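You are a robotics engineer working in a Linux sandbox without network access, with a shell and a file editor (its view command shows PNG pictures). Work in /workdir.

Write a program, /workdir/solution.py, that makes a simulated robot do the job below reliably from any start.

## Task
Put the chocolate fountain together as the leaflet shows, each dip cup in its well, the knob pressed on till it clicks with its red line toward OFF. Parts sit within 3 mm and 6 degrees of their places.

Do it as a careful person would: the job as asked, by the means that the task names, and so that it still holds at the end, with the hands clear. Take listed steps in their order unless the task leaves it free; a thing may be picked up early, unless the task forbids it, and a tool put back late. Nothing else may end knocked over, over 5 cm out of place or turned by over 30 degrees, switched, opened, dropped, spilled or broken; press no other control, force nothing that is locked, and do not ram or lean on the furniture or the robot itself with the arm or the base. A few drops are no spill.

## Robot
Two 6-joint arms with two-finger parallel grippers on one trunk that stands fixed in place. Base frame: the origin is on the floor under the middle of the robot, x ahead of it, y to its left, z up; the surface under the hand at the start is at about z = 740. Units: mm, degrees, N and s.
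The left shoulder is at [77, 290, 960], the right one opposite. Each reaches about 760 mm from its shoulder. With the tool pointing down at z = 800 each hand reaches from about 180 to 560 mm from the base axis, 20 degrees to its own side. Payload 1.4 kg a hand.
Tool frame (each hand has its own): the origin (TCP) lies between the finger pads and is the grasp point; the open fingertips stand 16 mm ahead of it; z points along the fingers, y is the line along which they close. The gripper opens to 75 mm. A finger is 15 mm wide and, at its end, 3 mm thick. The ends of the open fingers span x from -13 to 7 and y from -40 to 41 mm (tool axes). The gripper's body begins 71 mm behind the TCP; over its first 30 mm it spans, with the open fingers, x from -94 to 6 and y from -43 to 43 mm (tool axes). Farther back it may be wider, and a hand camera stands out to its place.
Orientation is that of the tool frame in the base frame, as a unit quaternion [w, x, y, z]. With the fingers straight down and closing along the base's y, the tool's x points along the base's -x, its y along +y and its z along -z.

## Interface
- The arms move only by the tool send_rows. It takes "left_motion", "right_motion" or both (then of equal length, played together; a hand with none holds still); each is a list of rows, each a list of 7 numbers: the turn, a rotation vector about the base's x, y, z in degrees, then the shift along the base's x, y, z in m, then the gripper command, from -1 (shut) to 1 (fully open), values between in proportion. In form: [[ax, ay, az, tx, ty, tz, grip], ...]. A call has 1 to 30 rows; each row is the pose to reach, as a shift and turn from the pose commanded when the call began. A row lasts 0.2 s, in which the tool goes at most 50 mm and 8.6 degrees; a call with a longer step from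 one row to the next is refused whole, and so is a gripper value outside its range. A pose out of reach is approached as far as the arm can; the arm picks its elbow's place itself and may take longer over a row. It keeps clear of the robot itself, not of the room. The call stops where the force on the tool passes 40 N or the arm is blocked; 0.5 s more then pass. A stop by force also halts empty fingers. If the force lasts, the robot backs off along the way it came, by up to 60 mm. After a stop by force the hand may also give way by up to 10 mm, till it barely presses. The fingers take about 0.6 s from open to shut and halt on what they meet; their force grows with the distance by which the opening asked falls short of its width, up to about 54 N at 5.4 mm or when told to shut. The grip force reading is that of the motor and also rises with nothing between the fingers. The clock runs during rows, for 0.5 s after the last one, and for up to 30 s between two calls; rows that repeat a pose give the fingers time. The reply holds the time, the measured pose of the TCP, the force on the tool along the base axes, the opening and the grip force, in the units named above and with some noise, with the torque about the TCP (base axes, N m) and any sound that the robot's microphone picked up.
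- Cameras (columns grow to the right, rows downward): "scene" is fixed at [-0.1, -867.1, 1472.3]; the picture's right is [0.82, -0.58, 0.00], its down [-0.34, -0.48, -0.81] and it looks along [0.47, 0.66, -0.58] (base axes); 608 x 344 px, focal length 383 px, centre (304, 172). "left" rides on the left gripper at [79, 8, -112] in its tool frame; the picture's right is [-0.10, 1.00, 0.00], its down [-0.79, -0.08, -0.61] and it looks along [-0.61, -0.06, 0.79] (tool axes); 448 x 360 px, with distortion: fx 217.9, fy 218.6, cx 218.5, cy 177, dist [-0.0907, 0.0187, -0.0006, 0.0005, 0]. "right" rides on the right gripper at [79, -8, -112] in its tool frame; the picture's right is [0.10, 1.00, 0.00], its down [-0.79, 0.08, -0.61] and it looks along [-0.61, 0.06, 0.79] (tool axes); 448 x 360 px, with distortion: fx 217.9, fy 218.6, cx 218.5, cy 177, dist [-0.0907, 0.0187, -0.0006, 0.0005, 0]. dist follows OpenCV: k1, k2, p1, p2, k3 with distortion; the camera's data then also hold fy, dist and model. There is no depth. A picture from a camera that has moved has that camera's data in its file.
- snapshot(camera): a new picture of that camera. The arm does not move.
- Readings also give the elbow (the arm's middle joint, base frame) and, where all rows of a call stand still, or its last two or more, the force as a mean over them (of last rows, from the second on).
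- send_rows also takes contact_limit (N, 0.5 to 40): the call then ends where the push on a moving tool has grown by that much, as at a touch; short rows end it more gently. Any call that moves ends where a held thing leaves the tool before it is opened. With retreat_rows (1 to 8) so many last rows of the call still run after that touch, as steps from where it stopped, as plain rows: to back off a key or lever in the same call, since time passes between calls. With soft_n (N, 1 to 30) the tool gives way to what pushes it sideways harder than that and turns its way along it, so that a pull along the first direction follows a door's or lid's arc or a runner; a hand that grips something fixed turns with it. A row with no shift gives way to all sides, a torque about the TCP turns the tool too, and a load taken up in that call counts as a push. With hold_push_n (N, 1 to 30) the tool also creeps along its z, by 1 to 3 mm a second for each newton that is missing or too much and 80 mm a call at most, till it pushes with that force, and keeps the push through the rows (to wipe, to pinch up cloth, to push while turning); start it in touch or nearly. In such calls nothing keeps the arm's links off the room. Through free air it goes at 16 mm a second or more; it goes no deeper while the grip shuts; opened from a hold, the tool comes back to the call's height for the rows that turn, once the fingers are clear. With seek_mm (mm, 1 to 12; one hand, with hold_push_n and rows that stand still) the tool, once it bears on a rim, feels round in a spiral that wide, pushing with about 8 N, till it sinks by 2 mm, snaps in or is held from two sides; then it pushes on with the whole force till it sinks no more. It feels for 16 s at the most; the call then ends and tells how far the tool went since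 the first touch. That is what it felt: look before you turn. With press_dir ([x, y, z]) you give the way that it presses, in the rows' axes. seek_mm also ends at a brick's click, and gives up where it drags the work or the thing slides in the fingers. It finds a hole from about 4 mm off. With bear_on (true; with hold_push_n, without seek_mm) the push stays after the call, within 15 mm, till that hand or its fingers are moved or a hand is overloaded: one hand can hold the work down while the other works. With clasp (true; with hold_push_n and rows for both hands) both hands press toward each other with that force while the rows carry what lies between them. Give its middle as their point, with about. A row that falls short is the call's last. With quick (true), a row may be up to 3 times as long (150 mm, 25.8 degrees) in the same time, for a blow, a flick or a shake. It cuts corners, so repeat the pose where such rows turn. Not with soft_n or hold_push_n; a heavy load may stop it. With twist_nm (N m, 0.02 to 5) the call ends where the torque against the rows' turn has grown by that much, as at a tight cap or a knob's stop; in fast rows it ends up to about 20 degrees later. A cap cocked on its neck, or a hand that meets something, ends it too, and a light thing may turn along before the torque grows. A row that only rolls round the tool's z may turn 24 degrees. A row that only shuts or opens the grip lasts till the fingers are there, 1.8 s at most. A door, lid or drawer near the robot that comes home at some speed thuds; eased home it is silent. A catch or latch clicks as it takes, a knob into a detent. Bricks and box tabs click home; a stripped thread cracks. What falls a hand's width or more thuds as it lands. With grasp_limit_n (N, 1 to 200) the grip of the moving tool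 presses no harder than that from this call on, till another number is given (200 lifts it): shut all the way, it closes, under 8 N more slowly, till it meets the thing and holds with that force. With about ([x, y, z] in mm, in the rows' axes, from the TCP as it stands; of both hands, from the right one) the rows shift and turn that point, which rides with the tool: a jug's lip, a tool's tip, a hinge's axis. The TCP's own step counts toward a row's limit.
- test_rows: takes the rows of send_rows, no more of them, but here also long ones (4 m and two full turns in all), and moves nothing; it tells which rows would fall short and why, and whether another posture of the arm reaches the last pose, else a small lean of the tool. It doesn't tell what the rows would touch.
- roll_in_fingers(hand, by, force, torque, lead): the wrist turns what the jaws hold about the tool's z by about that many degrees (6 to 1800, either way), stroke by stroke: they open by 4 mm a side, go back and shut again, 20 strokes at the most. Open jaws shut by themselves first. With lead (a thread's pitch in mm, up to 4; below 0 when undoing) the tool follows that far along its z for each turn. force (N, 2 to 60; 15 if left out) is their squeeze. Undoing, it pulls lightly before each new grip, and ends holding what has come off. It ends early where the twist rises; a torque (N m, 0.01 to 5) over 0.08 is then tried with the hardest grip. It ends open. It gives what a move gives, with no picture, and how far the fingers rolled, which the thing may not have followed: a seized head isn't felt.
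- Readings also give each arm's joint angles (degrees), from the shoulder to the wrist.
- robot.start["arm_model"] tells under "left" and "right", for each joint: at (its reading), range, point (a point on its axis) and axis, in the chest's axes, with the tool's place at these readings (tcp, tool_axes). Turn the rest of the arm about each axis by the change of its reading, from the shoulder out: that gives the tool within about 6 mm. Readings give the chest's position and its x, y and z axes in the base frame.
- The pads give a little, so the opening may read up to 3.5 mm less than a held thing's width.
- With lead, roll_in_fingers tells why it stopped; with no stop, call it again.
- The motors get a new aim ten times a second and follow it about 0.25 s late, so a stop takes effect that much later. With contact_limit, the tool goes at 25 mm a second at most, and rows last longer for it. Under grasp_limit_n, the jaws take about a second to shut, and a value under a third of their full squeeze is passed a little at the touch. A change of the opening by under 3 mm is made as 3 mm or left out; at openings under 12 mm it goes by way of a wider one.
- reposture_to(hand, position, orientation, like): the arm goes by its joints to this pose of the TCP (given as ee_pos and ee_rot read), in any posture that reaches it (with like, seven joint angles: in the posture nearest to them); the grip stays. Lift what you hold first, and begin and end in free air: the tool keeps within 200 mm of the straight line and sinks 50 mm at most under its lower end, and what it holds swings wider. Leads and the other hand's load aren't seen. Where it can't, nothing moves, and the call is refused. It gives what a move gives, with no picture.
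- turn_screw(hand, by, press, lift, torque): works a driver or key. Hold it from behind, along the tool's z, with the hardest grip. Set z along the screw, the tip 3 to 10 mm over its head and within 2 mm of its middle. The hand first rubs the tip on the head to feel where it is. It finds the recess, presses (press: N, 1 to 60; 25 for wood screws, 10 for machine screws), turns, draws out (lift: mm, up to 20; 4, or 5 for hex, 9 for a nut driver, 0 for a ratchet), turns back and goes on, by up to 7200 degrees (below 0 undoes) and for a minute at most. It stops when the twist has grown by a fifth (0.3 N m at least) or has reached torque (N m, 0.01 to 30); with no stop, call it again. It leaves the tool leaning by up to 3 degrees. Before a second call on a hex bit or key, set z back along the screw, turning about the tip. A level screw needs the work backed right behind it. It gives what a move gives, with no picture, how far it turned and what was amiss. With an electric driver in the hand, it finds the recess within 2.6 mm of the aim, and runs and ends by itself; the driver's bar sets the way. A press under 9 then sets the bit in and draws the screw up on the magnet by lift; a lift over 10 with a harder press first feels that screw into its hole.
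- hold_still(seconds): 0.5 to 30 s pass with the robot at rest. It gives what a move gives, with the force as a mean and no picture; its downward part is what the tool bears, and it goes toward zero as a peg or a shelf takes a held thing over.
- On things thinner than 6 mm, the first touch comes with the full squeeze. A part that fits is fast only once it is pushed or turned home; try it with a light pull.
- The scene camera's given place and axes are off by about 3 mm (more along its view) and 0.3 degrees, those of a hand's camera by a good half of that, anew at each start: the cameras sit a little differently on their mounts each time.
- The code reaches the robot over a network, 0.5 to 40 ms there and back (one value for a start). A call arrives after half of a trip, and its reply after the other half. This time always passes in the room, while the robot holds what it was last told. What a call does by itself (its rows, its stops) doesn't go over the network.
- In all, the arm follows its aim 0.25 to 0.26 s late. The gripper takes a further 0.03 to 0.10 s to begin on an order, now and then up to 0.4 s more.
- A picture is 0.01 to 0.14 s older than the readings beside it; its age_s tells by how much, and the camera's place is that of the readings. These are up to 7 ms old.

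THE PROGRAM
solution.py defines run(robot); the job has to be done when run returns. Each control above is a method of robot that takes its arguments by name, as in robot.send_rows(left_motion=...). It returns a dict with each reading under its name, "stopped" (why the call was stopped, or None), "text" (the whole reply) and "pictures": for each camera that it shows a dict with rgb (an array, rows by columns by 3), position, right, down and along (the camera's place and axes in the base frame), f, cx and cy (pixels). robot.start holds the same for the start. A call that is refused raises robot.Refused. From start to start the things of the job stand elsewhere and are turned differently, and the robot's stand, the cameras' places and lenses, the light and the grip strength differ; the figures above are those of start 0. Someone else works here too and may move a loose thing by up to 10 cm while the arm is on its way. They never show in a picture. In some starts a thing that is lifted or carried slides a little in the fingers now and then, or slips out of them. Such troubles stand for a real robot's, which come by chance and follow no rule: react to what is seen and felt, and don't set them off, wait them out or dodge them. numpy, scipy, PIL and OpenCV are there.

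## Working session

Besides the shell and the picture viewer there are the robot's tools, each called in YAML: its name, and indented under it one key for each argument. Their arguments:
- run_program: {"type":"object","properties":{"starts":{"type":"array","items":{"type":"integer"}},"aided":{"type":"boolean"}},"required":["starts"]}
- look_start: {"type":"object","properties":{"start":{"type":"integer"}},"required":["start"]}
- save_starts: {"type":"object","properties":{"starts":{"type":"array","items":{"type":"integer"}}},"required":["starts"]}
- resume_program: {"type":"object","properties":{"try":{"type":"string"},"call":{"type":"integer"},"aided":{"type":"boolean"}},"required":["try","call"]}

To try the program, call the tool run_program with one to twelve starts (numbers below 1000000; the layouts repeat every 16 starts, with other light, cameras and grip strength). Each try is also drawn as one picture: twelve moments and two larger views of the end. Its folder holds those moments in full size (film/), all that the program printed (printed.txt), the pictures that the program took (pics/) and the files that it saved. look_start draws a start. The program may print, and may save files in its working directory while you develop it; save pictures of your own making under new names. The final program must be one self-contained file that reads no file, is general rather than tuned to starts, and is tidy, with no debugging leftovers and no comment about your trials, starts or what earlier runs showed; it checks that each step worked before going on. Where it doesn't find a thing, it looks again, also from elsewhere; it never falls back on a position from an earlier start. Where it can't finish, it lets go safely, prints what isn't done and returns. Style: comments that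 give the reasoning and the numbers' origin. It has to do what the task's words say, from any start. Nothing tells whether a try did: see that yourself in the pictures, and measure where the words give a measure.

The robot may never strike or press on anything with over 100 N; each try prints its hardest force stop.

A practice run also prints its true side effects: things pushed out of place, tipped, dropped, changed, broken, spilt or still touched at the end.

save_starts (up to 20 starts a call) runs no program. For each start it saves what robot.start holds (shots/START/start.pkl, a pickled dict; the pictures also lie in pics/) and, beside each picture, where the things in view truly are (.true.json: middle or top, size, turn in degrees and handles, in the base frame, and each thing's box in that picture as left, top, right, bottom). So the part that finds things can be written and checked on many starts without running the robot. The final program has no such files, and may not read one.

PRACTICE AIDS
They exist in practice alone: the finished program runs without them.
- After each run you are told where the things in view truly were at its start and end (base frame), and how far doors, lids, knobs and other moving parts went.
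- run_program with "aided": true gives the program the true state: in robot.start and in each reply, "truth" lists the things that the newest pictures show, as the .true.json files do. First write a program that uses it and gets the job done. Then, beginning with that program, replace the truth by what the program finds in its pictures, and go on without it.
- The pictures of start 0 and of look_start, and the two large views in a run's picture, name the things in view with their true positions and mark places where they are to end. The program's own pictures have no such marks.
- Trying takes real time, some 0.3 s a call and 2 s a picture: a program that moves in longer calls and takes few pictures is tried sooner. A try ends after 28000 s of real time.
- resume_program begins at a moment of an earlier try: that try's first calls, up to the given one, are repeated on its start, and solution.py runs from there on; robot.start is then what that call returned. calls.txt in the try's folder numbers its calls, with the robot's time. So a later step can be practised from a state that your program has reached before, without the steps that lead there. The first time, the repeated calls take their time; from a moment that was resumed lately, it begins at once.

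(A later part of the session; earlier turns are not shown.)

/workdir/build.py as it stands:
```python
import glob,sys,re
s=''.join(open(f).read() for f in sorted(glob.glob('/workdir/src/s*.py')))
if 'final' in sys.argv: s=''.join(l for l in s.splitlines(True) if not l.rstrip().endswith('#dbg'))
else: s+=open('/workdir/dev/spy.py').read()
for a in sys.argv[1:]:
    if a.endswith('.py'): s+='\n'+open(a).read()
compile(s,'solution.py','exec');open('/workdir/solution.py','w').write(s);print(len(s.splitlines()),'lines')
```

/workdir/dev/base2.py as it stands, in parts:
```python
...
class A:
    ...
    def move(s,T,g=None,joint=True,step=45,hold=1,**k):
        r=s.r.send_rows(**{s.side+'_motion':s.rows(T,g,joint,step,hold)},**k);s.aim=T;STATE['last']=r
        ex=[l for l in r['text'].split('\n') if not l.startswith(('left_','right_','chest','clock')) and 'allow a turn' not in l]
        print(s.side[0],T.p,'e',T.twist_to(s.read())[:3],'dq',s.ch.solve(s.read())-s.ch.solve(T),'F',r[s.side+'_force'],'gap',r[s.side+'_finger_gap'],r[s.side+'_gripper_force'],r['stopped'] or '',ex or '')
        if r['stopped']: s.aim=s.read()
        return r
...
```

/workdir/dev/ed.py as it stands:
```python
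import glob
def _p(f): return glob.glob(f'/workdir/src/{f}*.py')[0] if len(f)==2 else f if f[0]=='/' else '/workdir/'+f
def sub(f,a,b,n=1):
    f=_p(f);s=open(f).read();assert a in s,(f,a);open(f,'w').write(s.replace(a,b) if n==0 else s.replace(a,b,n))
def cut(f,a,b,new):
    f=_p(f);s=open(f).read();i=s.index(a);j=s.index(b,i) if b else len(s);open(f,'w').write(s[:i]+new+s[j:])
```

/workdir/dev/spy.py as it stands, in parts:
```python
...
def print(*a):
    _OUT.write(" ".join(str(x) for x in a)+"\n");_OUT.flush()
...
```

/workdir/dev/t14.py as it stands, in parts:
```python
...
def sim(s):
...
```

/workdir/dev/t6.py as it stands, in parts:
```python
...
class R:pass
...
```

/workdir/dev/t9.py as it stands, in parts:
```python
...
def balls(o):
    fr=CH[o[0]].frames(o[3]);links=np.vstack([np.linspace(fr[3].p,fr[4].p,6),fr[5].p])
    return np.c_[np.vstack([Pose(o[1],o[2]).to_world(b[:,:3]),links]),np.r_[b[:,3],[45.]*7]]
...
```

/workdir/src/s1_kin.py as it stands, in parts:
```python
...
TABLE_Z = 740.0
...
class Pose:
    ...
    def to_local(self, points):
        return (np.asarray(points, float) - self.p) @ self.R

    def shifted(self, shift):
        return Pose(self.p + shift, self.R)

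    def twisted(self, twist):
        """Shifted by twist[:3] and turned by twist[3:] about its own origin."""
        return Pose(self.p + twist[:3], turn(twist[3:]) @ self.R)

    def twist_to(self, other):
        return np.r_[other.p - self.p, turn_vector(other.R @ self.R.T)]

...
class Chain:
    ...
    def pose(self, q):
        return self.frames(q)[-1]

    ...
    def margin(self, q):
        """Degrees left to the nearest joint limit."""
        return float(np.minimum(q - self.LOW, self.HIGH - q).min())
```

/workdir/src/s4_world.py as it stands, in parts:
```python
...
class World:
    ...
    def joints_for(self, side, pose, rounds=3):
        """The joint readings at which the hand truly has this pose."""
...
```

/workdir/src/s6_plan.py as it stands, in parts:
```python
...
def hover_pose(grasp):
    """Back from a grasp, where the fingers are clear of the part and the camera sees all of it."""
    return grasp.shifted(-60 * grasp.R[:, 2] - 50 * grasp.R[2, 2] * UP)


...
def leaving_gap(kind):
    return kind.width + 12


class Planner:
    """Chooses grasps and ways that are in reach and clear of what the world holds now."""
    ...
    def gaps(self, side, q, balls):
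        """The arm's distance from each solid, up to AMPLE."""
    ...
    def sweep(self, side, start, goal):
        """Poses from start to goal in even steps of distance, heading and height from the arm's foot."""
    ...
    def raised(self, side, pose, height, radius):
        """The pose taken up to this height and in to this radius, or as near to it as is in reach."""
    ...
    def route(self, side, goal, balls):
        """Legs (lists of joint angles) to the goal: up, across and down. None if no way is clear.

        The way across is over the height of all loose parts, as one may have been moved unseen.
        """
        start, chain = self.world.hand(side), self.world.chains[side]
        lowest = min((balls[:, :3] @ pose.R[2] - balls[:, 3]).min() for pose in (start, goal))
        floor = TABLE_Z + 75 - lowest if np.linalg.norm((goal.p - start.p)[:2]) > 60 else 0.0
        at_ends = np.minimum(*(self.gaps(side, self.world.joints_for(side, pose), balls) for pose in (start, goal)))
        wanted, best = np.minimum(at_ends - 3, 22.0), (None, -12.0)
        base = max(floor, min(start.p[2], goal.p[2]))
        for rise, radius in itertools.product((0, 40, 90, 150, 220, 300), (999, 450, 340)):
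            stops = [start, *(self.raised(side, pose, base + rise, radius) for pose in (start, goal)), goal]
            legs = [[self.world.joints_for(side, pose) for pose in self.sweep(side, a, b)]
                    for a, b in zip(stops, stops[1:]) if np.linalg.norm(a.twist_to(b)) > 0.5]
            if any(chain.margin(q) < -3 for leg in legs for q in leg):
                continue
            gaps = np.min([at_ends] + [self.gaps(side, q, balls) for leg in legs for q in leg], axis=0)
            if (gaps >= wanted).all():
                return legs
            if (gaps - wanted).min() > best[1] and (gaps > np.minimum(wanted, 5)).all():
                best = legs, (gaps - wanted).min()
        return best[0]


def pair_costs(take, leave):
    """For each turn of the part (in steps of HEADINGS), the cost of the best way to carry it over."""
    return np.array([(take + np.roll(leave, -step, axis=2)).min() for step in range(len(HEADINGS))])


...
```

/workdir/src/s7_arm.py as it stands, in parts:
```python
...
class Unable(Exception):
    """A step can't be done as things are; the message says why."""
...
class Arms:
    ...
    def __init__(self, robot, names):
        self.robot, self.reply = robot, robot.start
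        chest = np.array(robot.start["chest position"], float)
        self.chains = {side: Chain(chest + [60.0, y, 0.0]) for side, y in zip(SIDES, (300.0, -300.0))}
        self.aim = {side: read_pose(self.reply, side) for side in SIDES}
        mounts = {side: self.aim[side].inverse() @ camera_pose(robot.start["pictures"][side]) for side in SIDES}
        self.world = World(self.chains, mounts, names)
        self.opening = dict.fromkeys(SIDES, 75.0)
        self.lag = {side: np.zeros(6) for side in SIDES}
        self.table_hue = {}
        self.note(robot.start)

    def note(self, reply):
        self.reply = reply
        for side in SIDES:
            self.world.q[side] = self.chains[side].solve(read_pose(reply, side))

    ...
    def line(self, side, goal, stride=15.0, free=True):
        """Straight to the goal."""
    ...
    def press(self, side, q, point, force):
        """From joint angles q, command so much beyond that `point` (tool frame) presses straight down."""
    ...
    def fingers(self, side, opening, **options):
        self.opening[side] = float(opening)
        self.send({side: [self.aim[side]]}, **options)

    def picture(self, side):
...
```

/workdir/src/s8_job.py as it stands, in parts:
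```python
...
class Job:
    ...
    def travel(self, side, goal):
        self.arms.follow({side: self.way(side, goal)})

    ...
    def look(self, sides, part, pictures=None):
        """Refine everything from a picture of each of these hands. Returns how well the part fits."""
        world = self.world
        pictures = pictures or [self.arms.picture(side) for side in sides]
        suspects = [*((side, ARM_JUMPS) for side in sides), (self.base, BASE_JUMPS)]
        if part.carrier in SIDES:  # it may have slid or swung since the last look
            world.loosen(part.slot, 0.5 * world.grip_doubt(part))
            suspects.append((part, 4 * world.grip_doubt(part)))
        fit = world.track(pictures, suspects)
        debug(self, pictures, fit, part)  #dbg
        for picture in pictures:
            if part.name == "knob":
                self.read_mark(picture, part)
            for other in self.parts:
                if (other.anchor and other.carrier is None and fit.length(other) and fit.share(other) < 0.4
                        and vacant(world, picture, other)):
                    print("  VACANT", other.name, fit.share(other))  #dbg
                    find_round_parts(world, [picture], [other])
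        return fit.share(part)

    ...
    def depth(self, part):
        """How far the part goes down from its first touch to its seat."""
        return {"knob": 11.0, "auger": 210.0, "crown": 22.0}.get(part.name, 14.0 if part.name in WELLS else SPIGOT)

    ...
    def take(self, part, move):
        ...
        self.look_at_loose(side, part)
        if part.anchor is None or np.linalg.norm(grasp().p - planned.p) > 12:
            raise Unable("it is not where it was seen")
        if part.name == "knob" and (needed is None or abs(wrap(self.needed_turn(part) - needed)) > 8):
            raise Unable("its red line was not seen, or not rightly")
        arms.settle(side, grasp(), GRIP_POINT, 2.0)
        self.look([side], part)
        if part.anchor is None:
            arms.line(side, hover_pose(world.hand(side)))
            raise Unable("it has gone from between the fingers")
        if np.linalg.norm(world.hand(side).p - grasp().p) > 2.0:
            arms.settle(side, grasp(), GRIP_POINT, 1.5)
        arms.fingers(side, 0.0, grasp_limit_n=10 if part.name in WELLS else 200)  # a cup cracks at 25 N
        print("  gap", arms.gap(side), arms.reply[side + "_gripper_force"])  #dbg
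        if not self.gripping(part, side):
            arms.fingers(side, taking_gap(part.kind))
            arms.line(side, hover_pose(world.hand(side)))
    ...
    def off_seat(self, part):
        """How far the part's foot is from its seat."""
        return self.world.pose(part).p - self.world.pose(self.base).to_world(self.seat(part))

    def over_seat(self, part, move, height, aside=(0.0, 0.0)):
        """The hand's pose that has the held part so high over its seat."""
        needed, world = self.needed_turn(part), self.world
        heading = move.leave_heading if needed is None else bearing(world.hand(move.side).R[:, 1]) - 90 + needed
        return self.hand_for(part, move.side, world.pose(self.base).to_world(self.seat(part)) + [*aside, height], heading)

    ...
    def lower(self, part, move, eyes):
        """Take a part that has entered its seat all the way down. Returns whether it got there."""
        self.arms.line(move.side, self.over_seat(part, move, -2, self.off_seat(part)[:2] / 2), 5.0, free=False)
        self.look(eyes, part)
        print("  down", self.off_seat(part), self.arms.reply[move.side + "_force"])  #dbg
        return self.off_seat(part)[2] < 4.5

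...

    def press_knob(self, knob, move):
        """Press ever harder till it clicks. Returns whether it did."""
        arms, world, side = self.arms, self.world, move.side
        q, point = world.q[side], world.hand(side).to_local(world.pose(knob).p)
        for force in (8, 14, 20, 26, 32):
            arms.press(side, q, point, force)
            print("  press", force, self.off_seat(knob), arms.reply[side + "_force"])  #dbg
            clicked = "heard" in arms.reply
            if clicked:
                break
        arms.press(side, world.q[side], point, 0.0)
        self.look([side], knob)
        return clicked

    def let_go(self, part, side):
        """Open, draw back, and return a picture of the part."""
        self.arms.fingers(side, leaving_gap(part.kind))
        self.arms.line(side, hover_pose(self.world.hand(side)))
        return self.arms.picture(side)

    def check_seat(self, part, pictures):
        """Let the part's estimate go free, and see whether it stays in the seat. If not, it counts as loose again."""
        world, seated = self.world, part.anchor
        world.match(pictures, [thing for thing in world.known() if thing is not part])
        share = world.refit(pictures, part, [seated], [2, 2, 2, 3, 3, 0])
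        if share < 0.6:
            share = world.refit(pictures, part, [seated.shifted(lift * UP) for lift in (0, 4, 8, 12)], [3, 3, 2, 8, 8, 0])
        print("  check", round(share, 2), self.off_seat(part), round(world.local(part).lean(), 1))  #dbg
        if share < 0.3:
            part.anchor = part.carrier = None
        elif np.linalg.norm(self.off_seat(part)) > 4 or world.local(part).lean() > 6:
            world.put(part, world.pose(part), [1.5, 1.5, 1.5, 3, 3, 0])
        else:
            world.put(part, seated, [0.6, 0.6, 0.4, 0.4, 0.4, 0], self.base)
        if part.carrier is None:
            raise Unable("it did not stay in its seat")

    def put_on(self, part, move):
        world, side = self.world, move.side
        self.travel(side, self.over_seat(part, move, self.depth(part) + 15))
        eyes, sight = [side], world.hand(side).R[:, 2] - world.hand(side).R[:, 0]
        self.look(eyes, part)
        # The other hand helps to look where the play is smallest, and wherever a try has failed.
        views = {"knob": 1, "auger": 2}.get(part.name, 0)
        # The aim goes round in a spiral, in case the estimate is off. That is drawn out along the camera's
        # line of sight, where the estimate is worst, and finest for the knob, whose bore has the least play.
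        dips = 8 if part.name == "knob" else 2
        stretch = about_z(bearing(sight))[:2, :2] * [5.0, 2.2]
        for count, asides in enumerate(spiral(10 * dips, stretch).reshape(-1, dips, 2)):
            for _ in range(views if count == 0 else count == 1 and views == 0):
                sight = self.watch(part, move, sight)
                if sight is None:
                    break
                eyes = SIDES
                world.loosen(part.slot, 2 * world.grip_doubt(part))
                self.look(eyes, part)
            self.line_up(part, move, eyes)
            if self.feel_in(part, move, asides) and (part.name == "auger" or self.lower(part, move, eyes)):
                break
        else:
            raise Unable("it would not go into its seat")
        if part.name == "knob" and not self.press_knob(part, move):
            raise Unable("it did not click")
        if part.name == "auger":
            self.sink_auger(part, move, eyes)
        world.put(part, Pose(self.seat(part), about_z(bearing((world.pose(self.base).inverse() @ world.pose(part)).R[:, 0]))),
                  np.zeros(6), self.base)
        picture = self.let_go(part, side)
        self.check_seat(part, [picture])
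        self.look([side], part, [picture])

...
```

```bash
cd /workdir/dev && export OMP_NUM_THREADS=1 OPENBLAS_NUM_THREADS=1; python3 - <<'E'
from ed import *
sub('s7','''        self.reply = reply
        for side''','''        self.reply = reply
        self.clicked |= any(sound in str(reply.get("heard")) for sound in ("snap", "click"))
        for side''')
sub('s7','''        self.table_hue = {}
''','''        self.table_hue = {}
        self.clicked = False
''')
cut('s8','    def press_knob','    def check_seat','''    def press_knob(self, knob, move):
        """Press ever harder till it clicks. Such fits take up to 25 N; some of the push is lost to the joints' friction."""
        arms, world, side = self.arms, self.world, move.side
        q, point = world.q[side], world.hand(side).to_local(world.pose(knob).p)
        for force in (8, 14, 20, 26, 32):
            if not arms.clicked:
                arms.press(side, q, point, force)
                print("  press", force, self.off_seat(knob), arms.reply[side + "_force"])  #dbg
        arms.press(side, world.q[side], point, 0.0)
        self.look([side], knob)
        if not arms.clicked:
            raise Unable("it did not click")

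    def let_go(self, part, side):
        """Open, draw back, and return a picture of the part."""
        self.arms.fingers(side, leaving_gap(part.kind))
        self.draw_back(side)
        return self.arms.picture(side)

    def draw_back(self, side):
        """Take the open fingers off a part: back and up, as far as that is in reach."""
        hand = self.world.hand(side)
        goals = hover_pose(hand), hand.shifted(-60 * hand.R[:, 2]), hand.shifted(-35 * hand.R[:, 2])
        self.arms.line(side, max(goals, key=lambda goal: min(self.arms.chains[side].margin(self.world.joints_for(side, goal)), 0)))

''')
sub('s8','arms.line(side, hover_pose(world.hand(side)))','self.draw_back(side)',0)
sub('s8','''        if part.name == "knob" and not self.press_knob(part, move):
            raise Unable("it did not click")
''','''        if part.name == "knob":
            self.press_knob(part, move)
''')
sub('s8','''(part.name == "auger" or self.lower(part, move, eyes)):''','''(part.name == "auger" or self.lower(part, move, eyes) or self.arms.clicked):''')
sub('s8','''        world, side = self.world, move.side
        self.travel(side, self.over_seat(part, move, self.depth(part) + 15))
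''','''        world, side, self.arms.clicked = self.world, move.side, False
        self.travel(side, self.over_seat(part, move, self.depth(part) + 15))
''')
E
cat > t15.py <<'E'
from t14 import *
import t14
_r=Planner.route
def route(self,side,goal,balls):
    legs=_r(self,side,goal,balls)
    if legs is None:
        start,chain=self.world.hand(side),self.world.chains[side];P=lambda *a:sys.stderr.write(' '.join(map(str,a))+'\n')
        P(side,start.p,self.world.q[side],goal.p,self.world.joints_for(side,goal))
        lowest = min((balls[:, :3] @ pose.R[2] - balls[:, 3]).min() for pose in (start, goal))
        floor = TABLE_Z + 75 - lowest
        at_ends = np.minimum(*(self.gaps(side, self.world.joints_for(side, pose), balls) for pose in (start, goal)));P(at_ends.round(0))
        wanted=np.minimum(at_ends - 3, 22.0);base = max(floor, min(start.p[2], goal.p[2]))
        for rise, radius in itertools.product((0, 40, 90, 150, 220, 300), (999, 450, 340)):
            stops = [start, *(self.raised(side, pose, base + rise, radius) for pose in (start, goal)), goal]
            legs2 = [[self.world.joints_for(side, pose) for pose in self.sweep(side, a, b)] for a, b in zip(stops, stops[1:]) if np.linalg.norm(a.twist_to(b)) > 0.5]
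            G=[np.min([self.gaps(side,q,balls) for q in leg],axis=0) for leg in legs2]
            P(rise,radius,stops[1].p.round(),stops[2].p.round(),[round(min(chain.margin(q) for q in leg)) for leg in legs2],[(int((g-wanted).argmin()),round(g[(g-wanted).argmin()])) for g in G])
        P([(i,type(s).__name__,p.p.round().tolist()) for i,(s,p) in enumerate(self.solids) if at_ends[i]<25 or i in [int((g-wanted).argmin()) for g in G]])
    return legs
Planner.route=route
print(sim(int(sys.argv[1])))
E
python3 t15.py 26 2>&1 | cut -c1-260
```

```text
right [ 725.73 -297.76  808.45] [ -6.3   68.3   55.95   0.42  32.01 -20.14] [445.1  131.31 824.45] [ 54.84  46.36  96.34 -19.64 -27.88  16.94]
[13. 25. 25. 25. 25. 25. 25. 25. 25. 25. 25. 25. 25.  1. 25. 25. 25. 25. 25. 25. 25. 25. 17. 19. 25. 23. 25. 25. 25. 25.]
0 999 [ 726. -298.  860.] [445. 131. 860.] [36, 41, 60] [(1, 25), (22, -34), (1, 25)]
0 450 [ 510. -299.  860.] [360.  36. 860.] [46, 38, 49] [(23, -25), (1, 25), (1, 25)]
0 340 [ 400. -299.  860.] [286. -46. 860.] [21, 13, 23] [(23, -23), (28, -30), (28, -21)]
40 999 [ 726. -298.  900.] [445. 131. 900.] [31, 37, 60] [(1, 25), (23, -22), (1, 25)]
40 450 [ 510. -299.  900.] [360.  36. 900.] [49, 41, 51] [(23, -20), (1, 25), (1, 25)]
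40 340 [ 400. -299.  900.] [286. -46. 900.] [25, 18, 26] [(23, -22), (28, -19), (27, -15)]
90 999 [ 726. -298.  950.] [445. 131. 950.] [20, 28, 60] [(26, 17), (23, -22), (1, 25)]
90 450 [ 510. -299.  950.] [360.  36. 950.] [48, 47, 54] [(23, -22), (1, 25), (1, 25)]
90 340 [ 400. -299.  950.] [286. -46. 950.] [33, 26, 33] [(23, -21), (28, 10), (28, 17)]
150 999 [ 706. -298. 1010.] [ 445.  131. 1010.] [16, 24, 60] [(1, 25), (22, 3), (1, 25)]
150 450 [ 510. -299. 1010.] [ 360.   36. 1010.] [48, 57, 58] [(23, -25), (1, 25), (1, 25)]
150 340 [ 400. -299. 1010.] [ 286.  -46. 1010.] [44, 37, 42] [(23, -23), (28, 10), (28, 22)]
220 999 [ 651. -298. 1080.] [ 445.  131. 1080.] [29, 32, 48] [(22, 4), (1, 25), (1, 25)]
220 450 [ 510. -299. 1080.] [ 360.   36. 1080.] [46, 57, 58] [(23, -19), (1, 25), (1, 25)]
220 340 [ 400. -299. 1080.] [ 286.  -46. 1080.] [48, 53, 53] [(23, -23), (28, 13), (28, 21)]
300 999 [ 586. -298. 1160.] [ 432.  116. 1160.] [25, 6, 26] [(22, -7), (1, 25), (1, 25)]
300 450 [ 510. -299. 1160.] [ 360.   36. 1160.] [42, 44, 51] [(22, -15), (1, 25), (1, 25)]
300 340 [ 400. -299. 1160.] [ 286.  -46. 1160.] [38, 41, 46] [(23, -21), (1, 25), (1, 25)]
[(0, 'Block', [500.0, 19.0, 753.0]), (1, 'Lathe', [518.0, 20.0, 740.0]), (13, 'Lathe', [643.0, -393.0, 740.0]), (22, 'Lathe', [587.0, -293.0, 748.0]), (23, 'Balls', [587.0, -293.0, 848.0]), (25, 'Block', [650.0, 0.0, 720.0])]
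26 40s pink cup FAIL carry no way is clear
```

```bash
cd /workdir/dev && export OMP_NUM_THREADS=1 OPENBLAS_NUM_THREADS=1; python3 - <<'E'
from ed import *
cut('s6','        wanted, best = np.minimum','\n\ndef pair_costs','''        wanted, best, least_lack = np.minimum(at_ends - 3, 22.0), None, 12.0
        base, rng = max(floor, min(start.p[2], goal.p[2])), np.random.default_rng(0)
        # The plain ways come first; then the same again and again, with random swerves at both ends.
        for swerve, rise, radius in itertools.product(range(12), (0, 40, 90, 150, 220, 300), (999, 450, 340)):
            swerves = rng.normal(size=(2, 6)) * [40, 40, 0, 0, 0, 15] * min(swerve, 1)
            stops = [start, *(self.raised(side, pose.twisted(twist), base + rise, radius)
                              for pose, twist in zip((start, goal), swerves)), goal]
            sweeps = [self.sweep(side, a, b) for a, b in zip(stops, stops[1:]) if np.linalg.norm(a.twist_to(b)) > 0.5]
            lack = 0.0
            for pose in itertools.chain(*sweeps):
                q = self.world.joints_for(side, pose)
                gaps = self.gaps(side, q, balls)
                lack = max(lack, (wanted - gaps).max())
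                if lack >= least_lack or chain.margin(q) < -3 or (gaps < np.minimum(wanted, 5)).any():
                    break
            else:
                best, least_lack = sweeps, lack
            if least_lack <= 2 * swerve:
                return [[self.world.joints_for(side, pose) for pose in sweep] for sweep in best]
        return None
''')
E
python3 t14.py 26 17 22 28; cd ..; python3 build.py
```

```text
26 38s pink r61 210.9
17 37s 
22 51s knob r1 125.6>, knob r41 72.5
28 51s knob r34 101.8, teal r52 93.0
1973 lines
```

```bash
cd /workdir/dev && python3 - <<'E'
from ed import *
sub('s6','            if least_lack <= 2 * swerve:','            if best is not None and least_lack <= 2 * swerve:')
E
cd ..; python3 build.py
```

```text
1973 lines
```

run_program:
  starts: [37,34,35,38,39,40,41,42]
  aided: true

```text
start 37: the program ran to its end; ended at 592 s after 326 calls; force stops 0; side effects: none; picture: runs/029_start37/film.png
truly, at the start (base frame, mm): fountain base middle [506.0, -70.0, 777.0], turned -90.0 degrees; fountain basin middle [375.0, 205.0, 769.0], turned 100.0 degrees; long tower sleeve middle [566.0, 150.0, 762.0], turned -68.0 degrees; large fountain tier middle [752.0, 290.0, 756.0], turned 6.0 degrees; short tower sleeve middle [392.0, 362.0, 755.0], turned -152.0 degrees; medium fountain tier middle [330.0, -339.0, 756.0], turned -10.0 degrees; short tower sleeve middle [357.0, -174.0, 755.0], turned 140.0 degrees; small fountain tier middle [366.0, -528.0, 756.0], turned 140.0 degrees; fountain auger middle [604.0, -447.0, 864.0], turned -104.0 degrees; fountain crown middle [326.0, 68.0, 753.0], turned -21.0 degrees; pink dip cup middle [493.0, -421.0, 763.0], turned -21.0 degrees; teal dip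 cup middle [466.0, -535.0, 763.0], turned -168.0 degrees; yellow dip cup middle [438.0, -337.0, 763.0], turned -137.0 degrees; purple dip cup middle [552.0, -298.0, 763.0], turned 39.0 degrees; control knob middle [339.0, -52.0, 749.0], turned -25.0 degrees; auger holder middle [604.0, -447.0, 770.0], turned -104.0 degrees
truly, at the end (base frame, mm): fountain base middle [506.0, -70.0, 777.0], turned -90.0 degrees; fountain basin middle [524.0, -70.0, 835.0], turned 64.0 degrees; long tower sleeve middle [523.0, -70.0, 878.0], turned -91.0 degrees; large fountain tier middle [800.0, 293.0, 756.0], turned -19.0 degrees; medium fountain tier middle [330.0, -339.0, 756.0], turned -10.0 degrees; short tower sleeve middle [357.0, -174.0, 755.0], turned 140.0 degrees; small fountain tier middle [366.0, -528.0, 756.0], turned 140.0 degrees; fountain auger middle [604.0, -447.0, 864.0], turned -104.0 degrees; fountain crown middle [326.0, 68.0, 753.0], turned -21.0 degrees; pink dip cup middle [467.0, 48.0, 775.0], turned 38.0 degrees; teal dip cup middle [546.0, 47.0, 775.0], turned -105.0 degrees; yellow dip cup middle [465.0, -187.0, 775.0], turned -106.0 degrees; purple dip cup middle [544.0, -188.0, 775.0], turned 51.0 degrees; control knob middle [440.0, -69.0, 775.0], turned -91.0 degrees; auger holder middle [604.0, -447.0, 770.0], turned -104.0 degrees

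start 34: the program ran to its end; ended at 225 s after 125 calls; force stops 1, the hardest at 40 N; side effects: fountain base is still touched; fountain cup teal is still touched; picture: runs/029_start34/film.png
truly, at the start (base frame, mm): fountain base middle [525.0, 80.0, 777.0], turned -90.0 degrees; fountain basin middle [424.0, 385.0, 769.0], turned -85.0 degrees; long tower sleeve middle [553.0, 297.0, 762.0], turned -106.0 degrees; large fountain tier middle [617.0, 441.0, 756.0], turned 97.0 degrees; short tower sleeve middle [677.0, 203.0, 755.0], turned -1.0 degrees; medium fountain tier middle [383.0, -154.0, 756.0], turned 110.0 degrees; short tower sleeve middle [375.0, -14.0, 755.0], turned 134.0 degrees; small fountain tier middle [417.0, -274.0, 756.0], turned 92.0 degrees; fountain auger middle [558.0, -310.0, 864.0], turned -102.0 degrees; fountain crown middle [374.0, 210.0, 753.0], turned -58.0 degrees; pink dip cup middle [426.0, -403.0, 763.0], turned 83.0 degrees; teal dip cup middle [498.0, -172.0, 763.0], turned 85.0 degrees; yellow dip cup middle [551.0, -410.0, 763.0], turned -8.0 degrees; purple dip cup middle [662.0, -75.0, 763.0], turned 21.0 degrees; control knob middle [675.0, 55.0, 749.0], turned 46.0 degrees; auger holder middle [558.0, -310.0, 770.0], turned -102.0 degrees
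truly, at the end (base frame, mm): fountain base middle [525.0, 80.0, 777.0], turned -90.0 degrees; fountain basin middle [424.0, 385.0, 769.0], turned -85.0 degrees; long tower sleeve middle [553.0, 297.0, 762.0], turned -106.0 degrees; large fountain tier middle [617.0, 441.0, 756.0], turned 97.0 degrees; short tower sleeve middle [677.0, 203.0, 755.0], turned -1.0 degrees; medium fountain tier middle [383.0, -154.0, 756.0], turned 110.0 degrees; short tower sleeve middle [375.0, -14.0, 755.0], turned 134.0 degrees; small fountain tier middle [417.0, -274.0, 756.0], turned 92.0 degrees; fountain auger middle [558.0, -310.0, 864.0], turned -102.0 degrees; fountain crown middle [374.0, 210.0, 753.0], turned -58.0 degrees; pink dip cup middle [426.0, -403.0, 763.0], turned 83.0 degrees; teal dip cup middle [559.0, 200.0, 794.0], turned 123.0 degrees; yellow dip cup middle [551.0, -410.0, 763.0], turned -8.0 degrees; purple dip cup middle [662.0, -75.0, 763.0], turned 21.0 degrees; control knob middle [459.0, 80.0, 775.0], turned -93.0 degrees; fountain leaflet middle [815.0, -10.0, 873.0], turned -90.0 degrees

start 35: the program ran to its end; ended at 621 s after 427 calls; force stops 0; side effects: none; picture: runs/029_start35/film.png
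truly, at the start (base frame, mm): fountain base middle [498.0, 70.0, 777.0], turned -93.0 degrees; fountain basin middle [384.0, 367.0, 769.0], turned -159.0 degrees; long tower sleeve middle [350.0, 193.0, 762.0], turned 84.0 degrees; large fountain tier middle [579.0, 398.0, 756.0], turned -86.0 degrees; short tower sleeve middle [701.0, 274.0, 755.0], turned 157.0 degrees; medium fountain tier middle [327.0, -197.0, 756.0], turned -34.0 degrees; short tower sleeve middle [324.0, -28.0, 755.0], turned -67.0 degrees; small fountain tier middle [371.0, -447.0, 756.0], turned 114.0 degrees; fountain auger middle [644.0, -286.0, 864.0], turned -102.0 degrees; fountain crown middle [283.0, 99.0, 753.0], turned -56.0 degrees; pink dip cup middle [569.0, -434.0, 763.0], turned -94.0 degrees; teal dip cup middle [358.0, -318.0, 763.0], turned -104.0 degrees; yellow dip cup middle [451.0, -237.0, 763.0], turned 34.0 degrees; purple dip cup middle [537.0, -277.0, 763.0], turned -133.0 degrees; control knob middle [532.0, -133.0, 749.0], turned -77.0 degrees
truly, at the end (base frame, mm): fountain base middle [498.0, 70.0, 777.0], turned -93.0 degrees; fountain basin middle [515.0, 69.0, 835.0], turned 163.0 degrees; large fountain tier middle [516.0, 69.0, 908.0], turned -124.0 degrees; short tower sleeve middle [517.0, 68.0, 977.0], turned 169.0 degrees; medium fountain tier middle [516.0, 68.0, 954.0], turned -6.0 degrees; small fountain tier middle [517.0, 68.0, 1000.0], turned -152.0 degrees; fountain auger middle [516.0, 69.0, 922.0], turned -65.0 degrees; fountain crown middle [517.0, 68.0, 1021.0], turned -5.0 degrees; pink dip cup middle [465.0, 190.0, 775.0], turned -26.0 degrees; teal dip cup middle [545.0, 186.0, 775.0], turned -22.0 degrees; yellow dip cup middle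 [451.0, -46.0, 775.0], turned 58.0 degrees; purple dip cup middle [532.0, -49.0, 775.0], turned -108.0 degrees; control knob middle [432.0, 74.0, 775.0], turned -91.0 degrees

start 38: the program ran to its end; ended at 1097 s after 739 calls; force stops 0; side effects: fountain knob on the floor; picture: runs/029_start38/film.png
truly, at the start (base frame, mm): fountain base middle [563.0, -4.0, 777.0], turned 91.0 degrees; fountain basin middle [493.0, 361.0, 769.0], turned 122.0 degrees; long tower sleeve middle [490.0, 210.0, 762.0], turned -94.0 degrees; large fountain tier middle [680.0, 279.0, 756.0], turned -180.0 degrees; short tower sleeve middle [424.0, 181.0, 755.0], turned 13.0 degrees; medium fountain tier middle [420.0, -258.0, 756.0], turned -90.0 degrees; short tower sleeve middle [424.0, -98.0, 755.0], turned 85.0 degrees; small fountain tier middle [461.0, -388.0, 756.0], turned -179.0 degrees; fountain auger middle [651.0, -392.0, 864.0], turned -88.0 degrees; fountain crown middle [349.0, 159.0, 753.0], turned -107.0 degrees; pink dip cup middle [561.0, -387.0, 763.0], turned -82.0 degrees; teal dip cup middle [456.0, -505.0, 763.0], turned -2.0 degrees; yellow dip cup middle [522.0, -267.0, 763.0], turned -126.0 degrees; purple dip cup middle [618.0, -229.0, 763.0], turned 104.0 degrees; control knob middle [389.0, -154.0, 749.0], turned -4.0 degrees; auger holder middle [651.0, -392.0, 770.0], turned -88.0 degrees
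truly, at the end (base frame, mm): fountain base middle [547.0, -5.0, 777.0], turned 92.0 degrees; fountain basin middle [493.0, 361.0, 769.0], turned 122.0 degrees; long tower sleeve middle [490.0, 210.0, 762.0], turned -94.0 degrees; large fountain tier middle [680.0, 279.0, 756.0], turned -180.0 degrees; short tower sleeve middle [424.0, 181.0, 755.0], turned 13.0 degrees; medium fountain tier middle [420.0, -258.0, 756.0], turned -90.0 degrees; short tower sleeve middle [424.0, -98.0, 755.0], turned 85.0 degrees; small fountain tier middle [461.0, -388.0, 756.0], turned -179.0 degrees; fountain auger middle [651.0, -392.0, 864.0], turned -88.0 degrees; fountain crown middle [349.0, 159.0, 753.0], turned -107.0 degrees; pink dip cup middle [561.0, -387.0, 763.0], turned -82.0 degrees; teal dip cup middle [456.0, -505.0, 763.0], turned -2.0 degrees; yellow dip cup middle [522.0, -267.0, 763.0], turned -126.0 degrees; purple dip cup middle [618.0, -229.0, 763.0], turned 104.0 degrees; control knob middle [94.0, -983.0, 11.0], turned -18.0 degrees

start 39: the program ran to its end; ended at 682 s after 500 calls; force stops 0; side effects: none; picture: runs/029_start39/film.png
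truly, at the start (base frame, mm): fountain base middle [511.0, 23.0, 777.0], turned -97.0 degrees; fountain basin middle [393.0, 420.0, 769.0], turned 66.0 degrees; long tower sleeve middle [713.0, 255.0, 762.0], turned -4.0 degrees; large fountain tier middle [664.0, 402.0, 756.0], turned 46.0 degrees; short tower sleeve middle [417.0, 272.0, 755.0], turned -115.0 degrees; medium fountain tier middle [367.0, -225.0, 756.0], turned 106.0 degrees; short tower sleeve middle [334.0, -54.0, 755.0], turned 167.0 degrees; small fountain tier middle [298.0, -379.0, 756.0], turned -134.0 degrees; fountain auger middle [588.0, -248.0, 864.0], turned -93.0 degrees; fountain crown middle [322.0, 191.0, 753.0], turned -96.0 degrees; pink dip cup middle [445.0, -371.0, 763.0], turned 93.0 degrees; teal dip cup middle [445.0, -440.0, 763.0], turned -84.0 degrees; yellow dip cup middle [623.0, -366.0, 763.0], turned -56.0 degrees; purple dip cup middle [497.0, -205.0, 763.0], turned 153.0 degrees; control knob middle [302.0, 49.0, 749.0], turned -52.0 degrees; auger holder middle [588.0, -248.0, 770.0], turned -93.0 degrees
truly, at the end (base frame, mm): fountain base middle [511.0, 23.0, 777.0], turned -97.0 degrees; fountain basin middle [529.0, 21.0, 835.0], turned 14.0 degrees; large fountain tier middle [529.0, 21.0, 908.0], turned 5.0 degrees; medium fountain tier middle [528.0, 20.0, 954.0], turned 126.0 degrees; short tower sleeve middle [528.0, 20.0, 977.0], turned -170.0 degrees; small fountain tier middle [528.0, 20.0, 1000.0], turned -33.0 degrees; fountain auger middle [530.0, 20.0, 922.0], turned -75.0 degrees; fountain crown middle [528.0, 19.0, 1021.0], turned -54.0 degrees; teal dip cup middle [566.0, 134.0, 775.0], turned 22.0 degrees; yellow dip cup middle [457.0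, -89.0, 775.0], turned -22.0 degrees; purple dip cup middle [536.0, -99.0, 775.0], turned 168.0 degrees

start 40: the program ran to its end; ended at 832 s after 530 calls; force stops 1, the hardest at 46 N; side effects: none; picture: runs/029_start40/film.png
truly, at the start (base frame, mm): fountain base middle [492.0, 100.0, 777.0], turned -91.0 degrees; fountain basin middle [404.0, 398.0, 769.0], turned -118.0 degrees; long tower sleeve middle [293.0, 108.0, 762.0], turned -96.0 degrees; large fountain tier middle [664.0, 353.0, 756.0], turned 10.0 degrees; short tower sleeve middle [536.0, 551.0, 755.0], turned 1.0 degrees; medium fountain tier middle [316.0, -119.0, 756.0], turned 68.0 degrees; short tower sleeve middle [299.0, 3.0, 755.0], turned -81.0 degrees; small fountain tier middle [340.0, -304.0, 756.0], turned 59.0 degrees; fountain auger middle [519.0, -242.0, 864.0], turned -90.0 degrees; fountain crown middle [338.0, 232.0, 753.0], turned 142.0 degrees; pink dip cup middle [438.0, -458.0, 763.0], turned 20.0 degrees; teal dip cup middle [672.0, -255.0, 763.0], turned -142.0 degrees; yellow dip cup middle [543.0, -372.0, 763.0], turned -130.0 degrees; purple dip cup middle [565.0, -121.0, 763.0], turned 80.0 degrees; control knob middle [359.0, 99.0, 749.0], turned -98.0 degrees; auger holder middle [519.0, -242.0, 770.0], turned -90.0 degrees
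truly, at the end (base frame, mm): fountain base middle [492.0, 100.0, 777.0], turned -91.0 degrees; fountain basin middle [510.0, 99.0, 835.0], turned -159.0 degrees; large fountain tier middle [511.0, 99.0, 908.0], turned -18.0 degrees; short tower sleeve middle [510.0, 99.0, 977.0], turned -61.0 degrees; medium fountain tier middle [511.0, 99.0, 954.0], turned 99.0 degrees; small fountain tier middle [511.0, 99.0, 1000.0], turned 53.0 degrees; fountain auger middle [510.0, 99.0, 922.0], turned -67.0 degrees; fountain crown middle [511.0, 98.0, 1021.0], turned 169.0 degrees; pink dip cup middle [454.0, 219.0, 775.0], turned 94.0 degrees; yellow dip cup middle [450.0, -17.0, 775.0], turned -85.0 degrees; purple dip cup middle [529.0, -19.0, 775.0], turned 92.0 degrees; control knob middle [426.0, 101.0, 775.0], turned -91.0 degrees; auger holder middle [513.0, -235.0, 770.0], turned -90.0 degrees

start 41: the program ran to its end; ended at 584 s after 398 calls; force stops 0; side effects: none; picture: runs/029_start41/film.png
truly, at the start (base frame, mm): fountain base middle [505.0, -94.0, 777.0], turned -91.0 degrees; fountain basin middle [345.0, 321.0, 769.0], turned -94.0 degrees; long tower sleeve middle [441.0, 164.0, 762.0], turned -115.0 degrees; large fountain tier middle [592.0, 268.0, 756.0], turned 167.0 degrees; short tower sleeve middle [358.0, 120.0, 755.0], turned 61.0 degrees; medium fountain tier middle [334.0, -244.0, 756.0], turned -172.0 degrees; short tower sleeve middle [565.0, -348.0, 755.0], turned -68.0 degrees; small fountain tier middle [689.0, -502.0, 756.0], turned -18.0 degrees; fountain auger middle [675.0, -386.0, 864.0], turned -80.0 degrees; fountain crown middle [470.0, 259.0, 753.0], turned -92.0 degrees; pink dip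 cup middle [460.0, -519.0, 763.0], turned 63.0 degrees; teal dip cup middle [374.0, -530.0, 763.0], turned -69.0 degrees; yellow dip cup middle [470.0, -315.0, 763.0], turned -101.0 degrees; purple dip cup middle [420.0, -420.0, 763.0], turned -12.0 degrees; control knob middle [294.0, -14.0, 749.0], turned -144.0 degrees
truly, at the end (base frame, mm): fountain base middle [505.0, -94.0, 777.0], turned -91.0 degrees; fountain basin middle [523.0, -95.0, 835.0], turned -174.0 degrees; large fountain tier middle [522.0, -94.0, 908.0], turned 146.0 degrees; medium fountain tier middle [524.0, -94.0, 954.0], turned -177.0 degrees; short tower sleeve middle [524.0, -94.0, 977.0], turned -41.0 degrees; small fountain tier middle [524.0, -94.0, 1000.0], turned 19.0 degrees; fountain auger middle [522.0, -95.0, 922.0], turned -49.0 degrees; fountain crown middle [524.0, -95.0, 1021.0], turned -127.0 degrees; pink dip cup middle [467.0, 25.0, 775.0], turned 132.0 degrees; teal dip cup middle [547.0, 24.0, 775.0], turned 2.0 degrees; yellow dip cup middle [463.0, -211.0, 775.0], turned -87.0 degrees; purple dip cup middle [543.0, -212.0, 775.0], turned 17.0 degrees; control knob middle [439.0, -93.0, 775.0], turned -90.0 degrees

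start 42: the program ran to its end; ended at 551 s after 443 calls; force stops 0; side effects: fountain knob is still touched; picture: runs/029_start42/film.png
truly, at the start (base frame, mm): fountain base middle [500.0, 19.0, 777.0], turned -86.0 degrees; fountain basin middle [371.0, 361.0, 769.0], turned 24.0 degrees; long tower sleeve middle [530.0, 226.0, 762.0], turned -98.0 degrees; large fountain tier middle [628.0, 413.0, 756.0], turned -172.0 degrees; short tower sleeve middle [604.0, 263.0, 755.0], turned -12.0 degrees; medium fountain tier middle [398.0, -227.0, 756.0], turned -140.0 degrees; short tower sleeve middle [331.0, 7.0, 755.0], turned -63.0 degrees; small fountain tier middle [362.0, -371.0, 756.0], turned 93.0 degrees; fountain auger middle [587.0, -293.0, 864.0], turned -88.0 degrees; fountain crown middle [352.0, 140.0, 753.0], turned -79.0 degrees; pink dip cup middle [732.0, -294.0, 763.0], turned -168.0 degrees; teal dip cup middle [506.0, -387.0, 763.0], turned 99.0 degrees; yellow dip cup middle [643.0, -393.0, 763.0], turned 79.0 degrees; purple dip cup middle [571.0, -195.0, 763.0], turned -88.0 degrees; control knob middle [343.0, -127.0, 749.0], turned -84.0 degrees; auger holder middle [587.0, -293.0, 770.0], turned -88.0 degrees
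truly, at the end (base frame, mm): fountain base middle [500.0, 19.0, 777.0], turned -86.0 degrees; fountain basin middle [371.0, 361.0, 769.0], turned 24.0 degrees; long tower sleeve middle [530.0, 226.0, 762.0], turned -98.0 degrees; large fountain tier middle [628.0, 413.0, 756.0], turned -172.0 degrees; short tower sleeve middle [604.0, 263.0, 755.0], turned -12.0 degrees; medium fountain tier middle [398.0, -227.0, 756.0], turned -140.0 degrees; short tower sleeve middle [331.0, 7.0, 755.0], turned -63.0 degrees; small fountain tier middle [362.0, -371.0, 756.0], turned 93.0 degrees; fountain auger middle [587.0, -293.0, 864.0], turned -88.0 degrees; fountain crown middle [352.0, 140.0, 753.0], turned -79.0 degrees; pink dip cup middle [732.0, -294.0, 763.0], turned -168.0 degrees; teal dip cup middle [506.0, -387.0, 763.0], turned 99.0 degrees; yellow dip cup middle [643.0, -393.0, 763.0], turned 79.0 degrees; purple dip cup middle [571.0, -195.0, 763.0], turned -88.0 degrees; control knob middle [439.0, 16.0, 786.0], turned -89.0 degrees; fountain leaflet middle [775.0, 19.0, 873.0], turned -84.0 degrees
```

```bash
cd /workdir/dev && export OMP_NUM_THREADS=1 OPENBLAS_NUM_THREADS=1; python3 sm.py 029 | cut -c1-420
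```

```text
029_start34: 126 calls 225s | knob yaw -3.0 base moved [0. 0.] 0 | off: ['basin [-119.6  305.   -66. ] t0 #125', 'long sleeve [   9.4  217.  -116. ] t0 #125', 'large tier [  73.4  361.  -152. ] t0 #125', 'short sleeve [-168.6  -94.  -176. ] t0 #125', 'medium tier [-160.6 -234.  -198. ] t0 #125', 'small tier [-126.6 -354.  -244. ] t0 #125', 'auger [  14.4 -390.   -58.5] t0 #125', 'crown [-169.6  130.  -268. ] t0 #125'
  knob: 7 dips
  teal cup: 8 dips; STOP stopped in row 3 (left hand): the force on the tool pas; UNABLE the arm was stopped on its way; UNABLE it can't be put anywhere as it is held x11; [125] {'stops so far': '1, the hardest at 40 N'}
029_start35: 428 calls 622s | knob yaw 2.0 base moved [0. 0.] 0 | off: []
  knob: 18 dips
  auger: 19 sinks
029_start37: 327 calls 592s | knob yaw -1.0 base moved [0. 0.] 0 | off: ['large tier [ 275.4  363.  -152. ] t0 #326', 'short sleeve [-132.6  432.  -176. ] t0 #326', 'medium tier [-194.6 -269.  -198. ] t0 #326', 'small tier [-158.6 -458.  -244. ] t0 #326', 'auger [  79.4 -377.   -58.5] t0 #326', 'crown [-198.6  138.  -268. ] t0 #326', 'yellow cup [-2.   1.2  0. ] t0 #326', 'purple cup [-3.   0.2  0. ] t0 #326']
  knob: 3 dips
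  yellow cup: VACANT yellow cup 0.09127541004732781; UNABLE it has gone from between the fingers; MISSING ['yellow cup']
  large tier: UNABLE the fingers did not close on it; MISSING ['large tier']; UNABLE no grasp is in reach and clear of other things x11; MISSING [] x5
029_start38: 740 calls 1096s | knob yaw -110.0 base moved [-16.  -1.] 1 | off: ['basin [  22.6 -367.7  -66. ] t0 #739', 'long sleeve [  30.9 -216.9 -116. ] t0 #739', 'large tier [-161.4 -279.2 -152. ] t0 #739', 'short sleeve [ 107.6   88.7 -176. ] t0 #739', 'medium tier [ 117.2  248.4 -198. ] t0 #739', 'small tier [  80.7  379.8 -244. ] t0 #739', 'auger [-109.   390.4  -58.5] t0 #739', 'crown [ 173.6 -170.8 -268. ] t
  knob: 192 dips; 4 downs; STOP stopped in row 7 (left hand): the arm was blocked (hand; STOP stopped in row 27 (left hand): the arm was blocked; the; STOP stopped in row 30 (left hand): the arm was blocked; the; UNABLE it did not click; VACANT knob 0.03401080981085927; UNABLE its red line was not seen, or not rightly x6; MISSING [] x3; UNABLE it would not go into its seat x2; DROPPED from [621.9   9.8 777. ] [([617.
029_start39: 501 calls 682s | knob yaw -1.0 base moved [0. 0.] 0 | off: []
  knob: 5 dips
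  teal cup: 3 dips; 3 downs
  pink cup: VACANT pink cup 0.06045040188768187; UNABLE it is not where it was seen
  auger: 43 sinks; UNABLE it did not stay in its seat
029_start40: 531 calls 832s | knob yaw 0.0 base moved [0. 0.] 0 | off: []
  knob: 18 dips
  teal cup: STOP stopped in row 21 (right hand): the arm was blocked (ha; UNABLE the arm was stopped on its way x2; STOP stopped in row 6 (right hand): the force on the tool pa; MISSING []; [90] {'stops so far': 1}; [91] {'stops so far': '2, the hardest at 46 N'}; [92] {'stops so far': '2, the hardest at 46 N'}
  pink cup: [148] {'stops so far': '2, the hardest at 46 N'}; [149] {'stops so far': '2, the hardest at 46 N'}; [151] {'stops so far': '2, the hardest at 46 N'}
  purple cup: [170] {'stops so far': '2, the hardest at 46 N'}; [172] {'stops so far': '2, the hardest at 46 N'}; [173] {'stops so far': '2, the hardest at 46 N'}
  yellow cup: [190] {'stops so far': '2, the hardest at 46 N'}; [192] {'stops so far': '2, the hardest at 46 N'}; [194] {'stops so far': '2, the hardest at 46 N'}
  basin: STOP stopped in row 5 (left hand): the held thing left the t; UNABLE the arm was stopped on its way; DROPPED from [401.2 405.3 814.2] [([396.0, 399.0, 769.0], 0); MISSING ['basin']; [208] {'stops so far': '2, the hardest at 46 N'}; [209] {'stops so far': '2, the hardest at 46 N'}; [211] {'stops so far': '2, the hardest at 46 N'}
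  long sleeve: [263] {'stops so far': '2, the hardest at 46 N'}; [265] {'stops so far': '2, the hardest at 46 N'}; [267] {'stops so far': '2, the hardest at 46 N'}
  large tier: [283] {'stops so far': '2, the hardest at 46 N'}; [285] {'stops so far': '2, the hardest at 46 N'}; [286] {'stops so far': '2, the hardest at 46 N'}
  short sleeve: [308] {'stops so far': '2, the hardest at 46 N'}; [310] {'stops so far': '2, the hardest at 46 N'}; [311] {'stops so far': '2, the hardest at 46 N'}
  medium tier: [330] {'stops so far': '2, the hardest at 46 N'}; [332] {'stops so far': '2, the hardest at 46 N'}; [333] {'stops so far': '2, the hardest at 46 N'}
  short sleeve: VACANT short sleeve 0.08101346538597703; UNABLE it has gone from between the fingers; MISSING ['short sleeve']; [350] {'stops so far': '2, the hardest at 46 N'}; [352] {'stops so far': '2, the hardest at 46 N'}; [354] {'stops so far': '2, the hardest at 46 N'}
  small tier: [393] {'stops so far': '2, the hardest at 46 N'}; [394] {'stops so far': '2, the hardest at 46 N'}; [396] {'stops so far': '2, the hardest at 46 N'}
  auger: STOP stopped in row 7 (left hand): the held thing left the t; UNABLE the arm was stopped on its way; DROPPED from [ 520.3 -232.7  811.6] [([515.0, -238.0, 864.0]; MISSING ['auger']; [422] {'stops so far': '2, the hardest at 46 N'}; [423] {'stops so far': '2, the hardest at 46 N'}; [425] {'stops so far': '2, the hardest at 46 N'}
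  crown: [507] {'stops so far': '2, the hardest at 46 N'}; [508] {'stops so far': '2, the hardest at 46 N'}; [510] {'stops so far': '2, the hardest at 46 N'}
029_start41: 399 calls 584s | knob yaw 1.0 base moved [0. 0.] 0 | off: []
  long sleeve: 2 downs; UNABLE it did not stay in its seat
029_start42: 444 calls 551s | knob yaw -3.0 base moved [0. 0.] 0 | off: ['basin [-123.4  350.2  -66. ] t0 #443', 'long sleeve [  25.8  204.4 -116. ] t0 #443', 'large tier [ 136.6  384.1 -152. ] t0 #443', 'short sleeve [-188.    -0.2 -176. ] t0 #443', 'medium tier [-137.5 -238.3 -198. ] t0 #443', 'small tier [-183.5 -379.4 -244. ] t0 #443', 'auger [  46.4 -317.3  -58.5] t0 #443', 'crown [-157.8  131.  -268. ] t0 #443'
  knob: 160 dips; UNABLE it would not go into its seat x2; UNABLE it can't be put anywhere as it is held x10; NO SNAP
```

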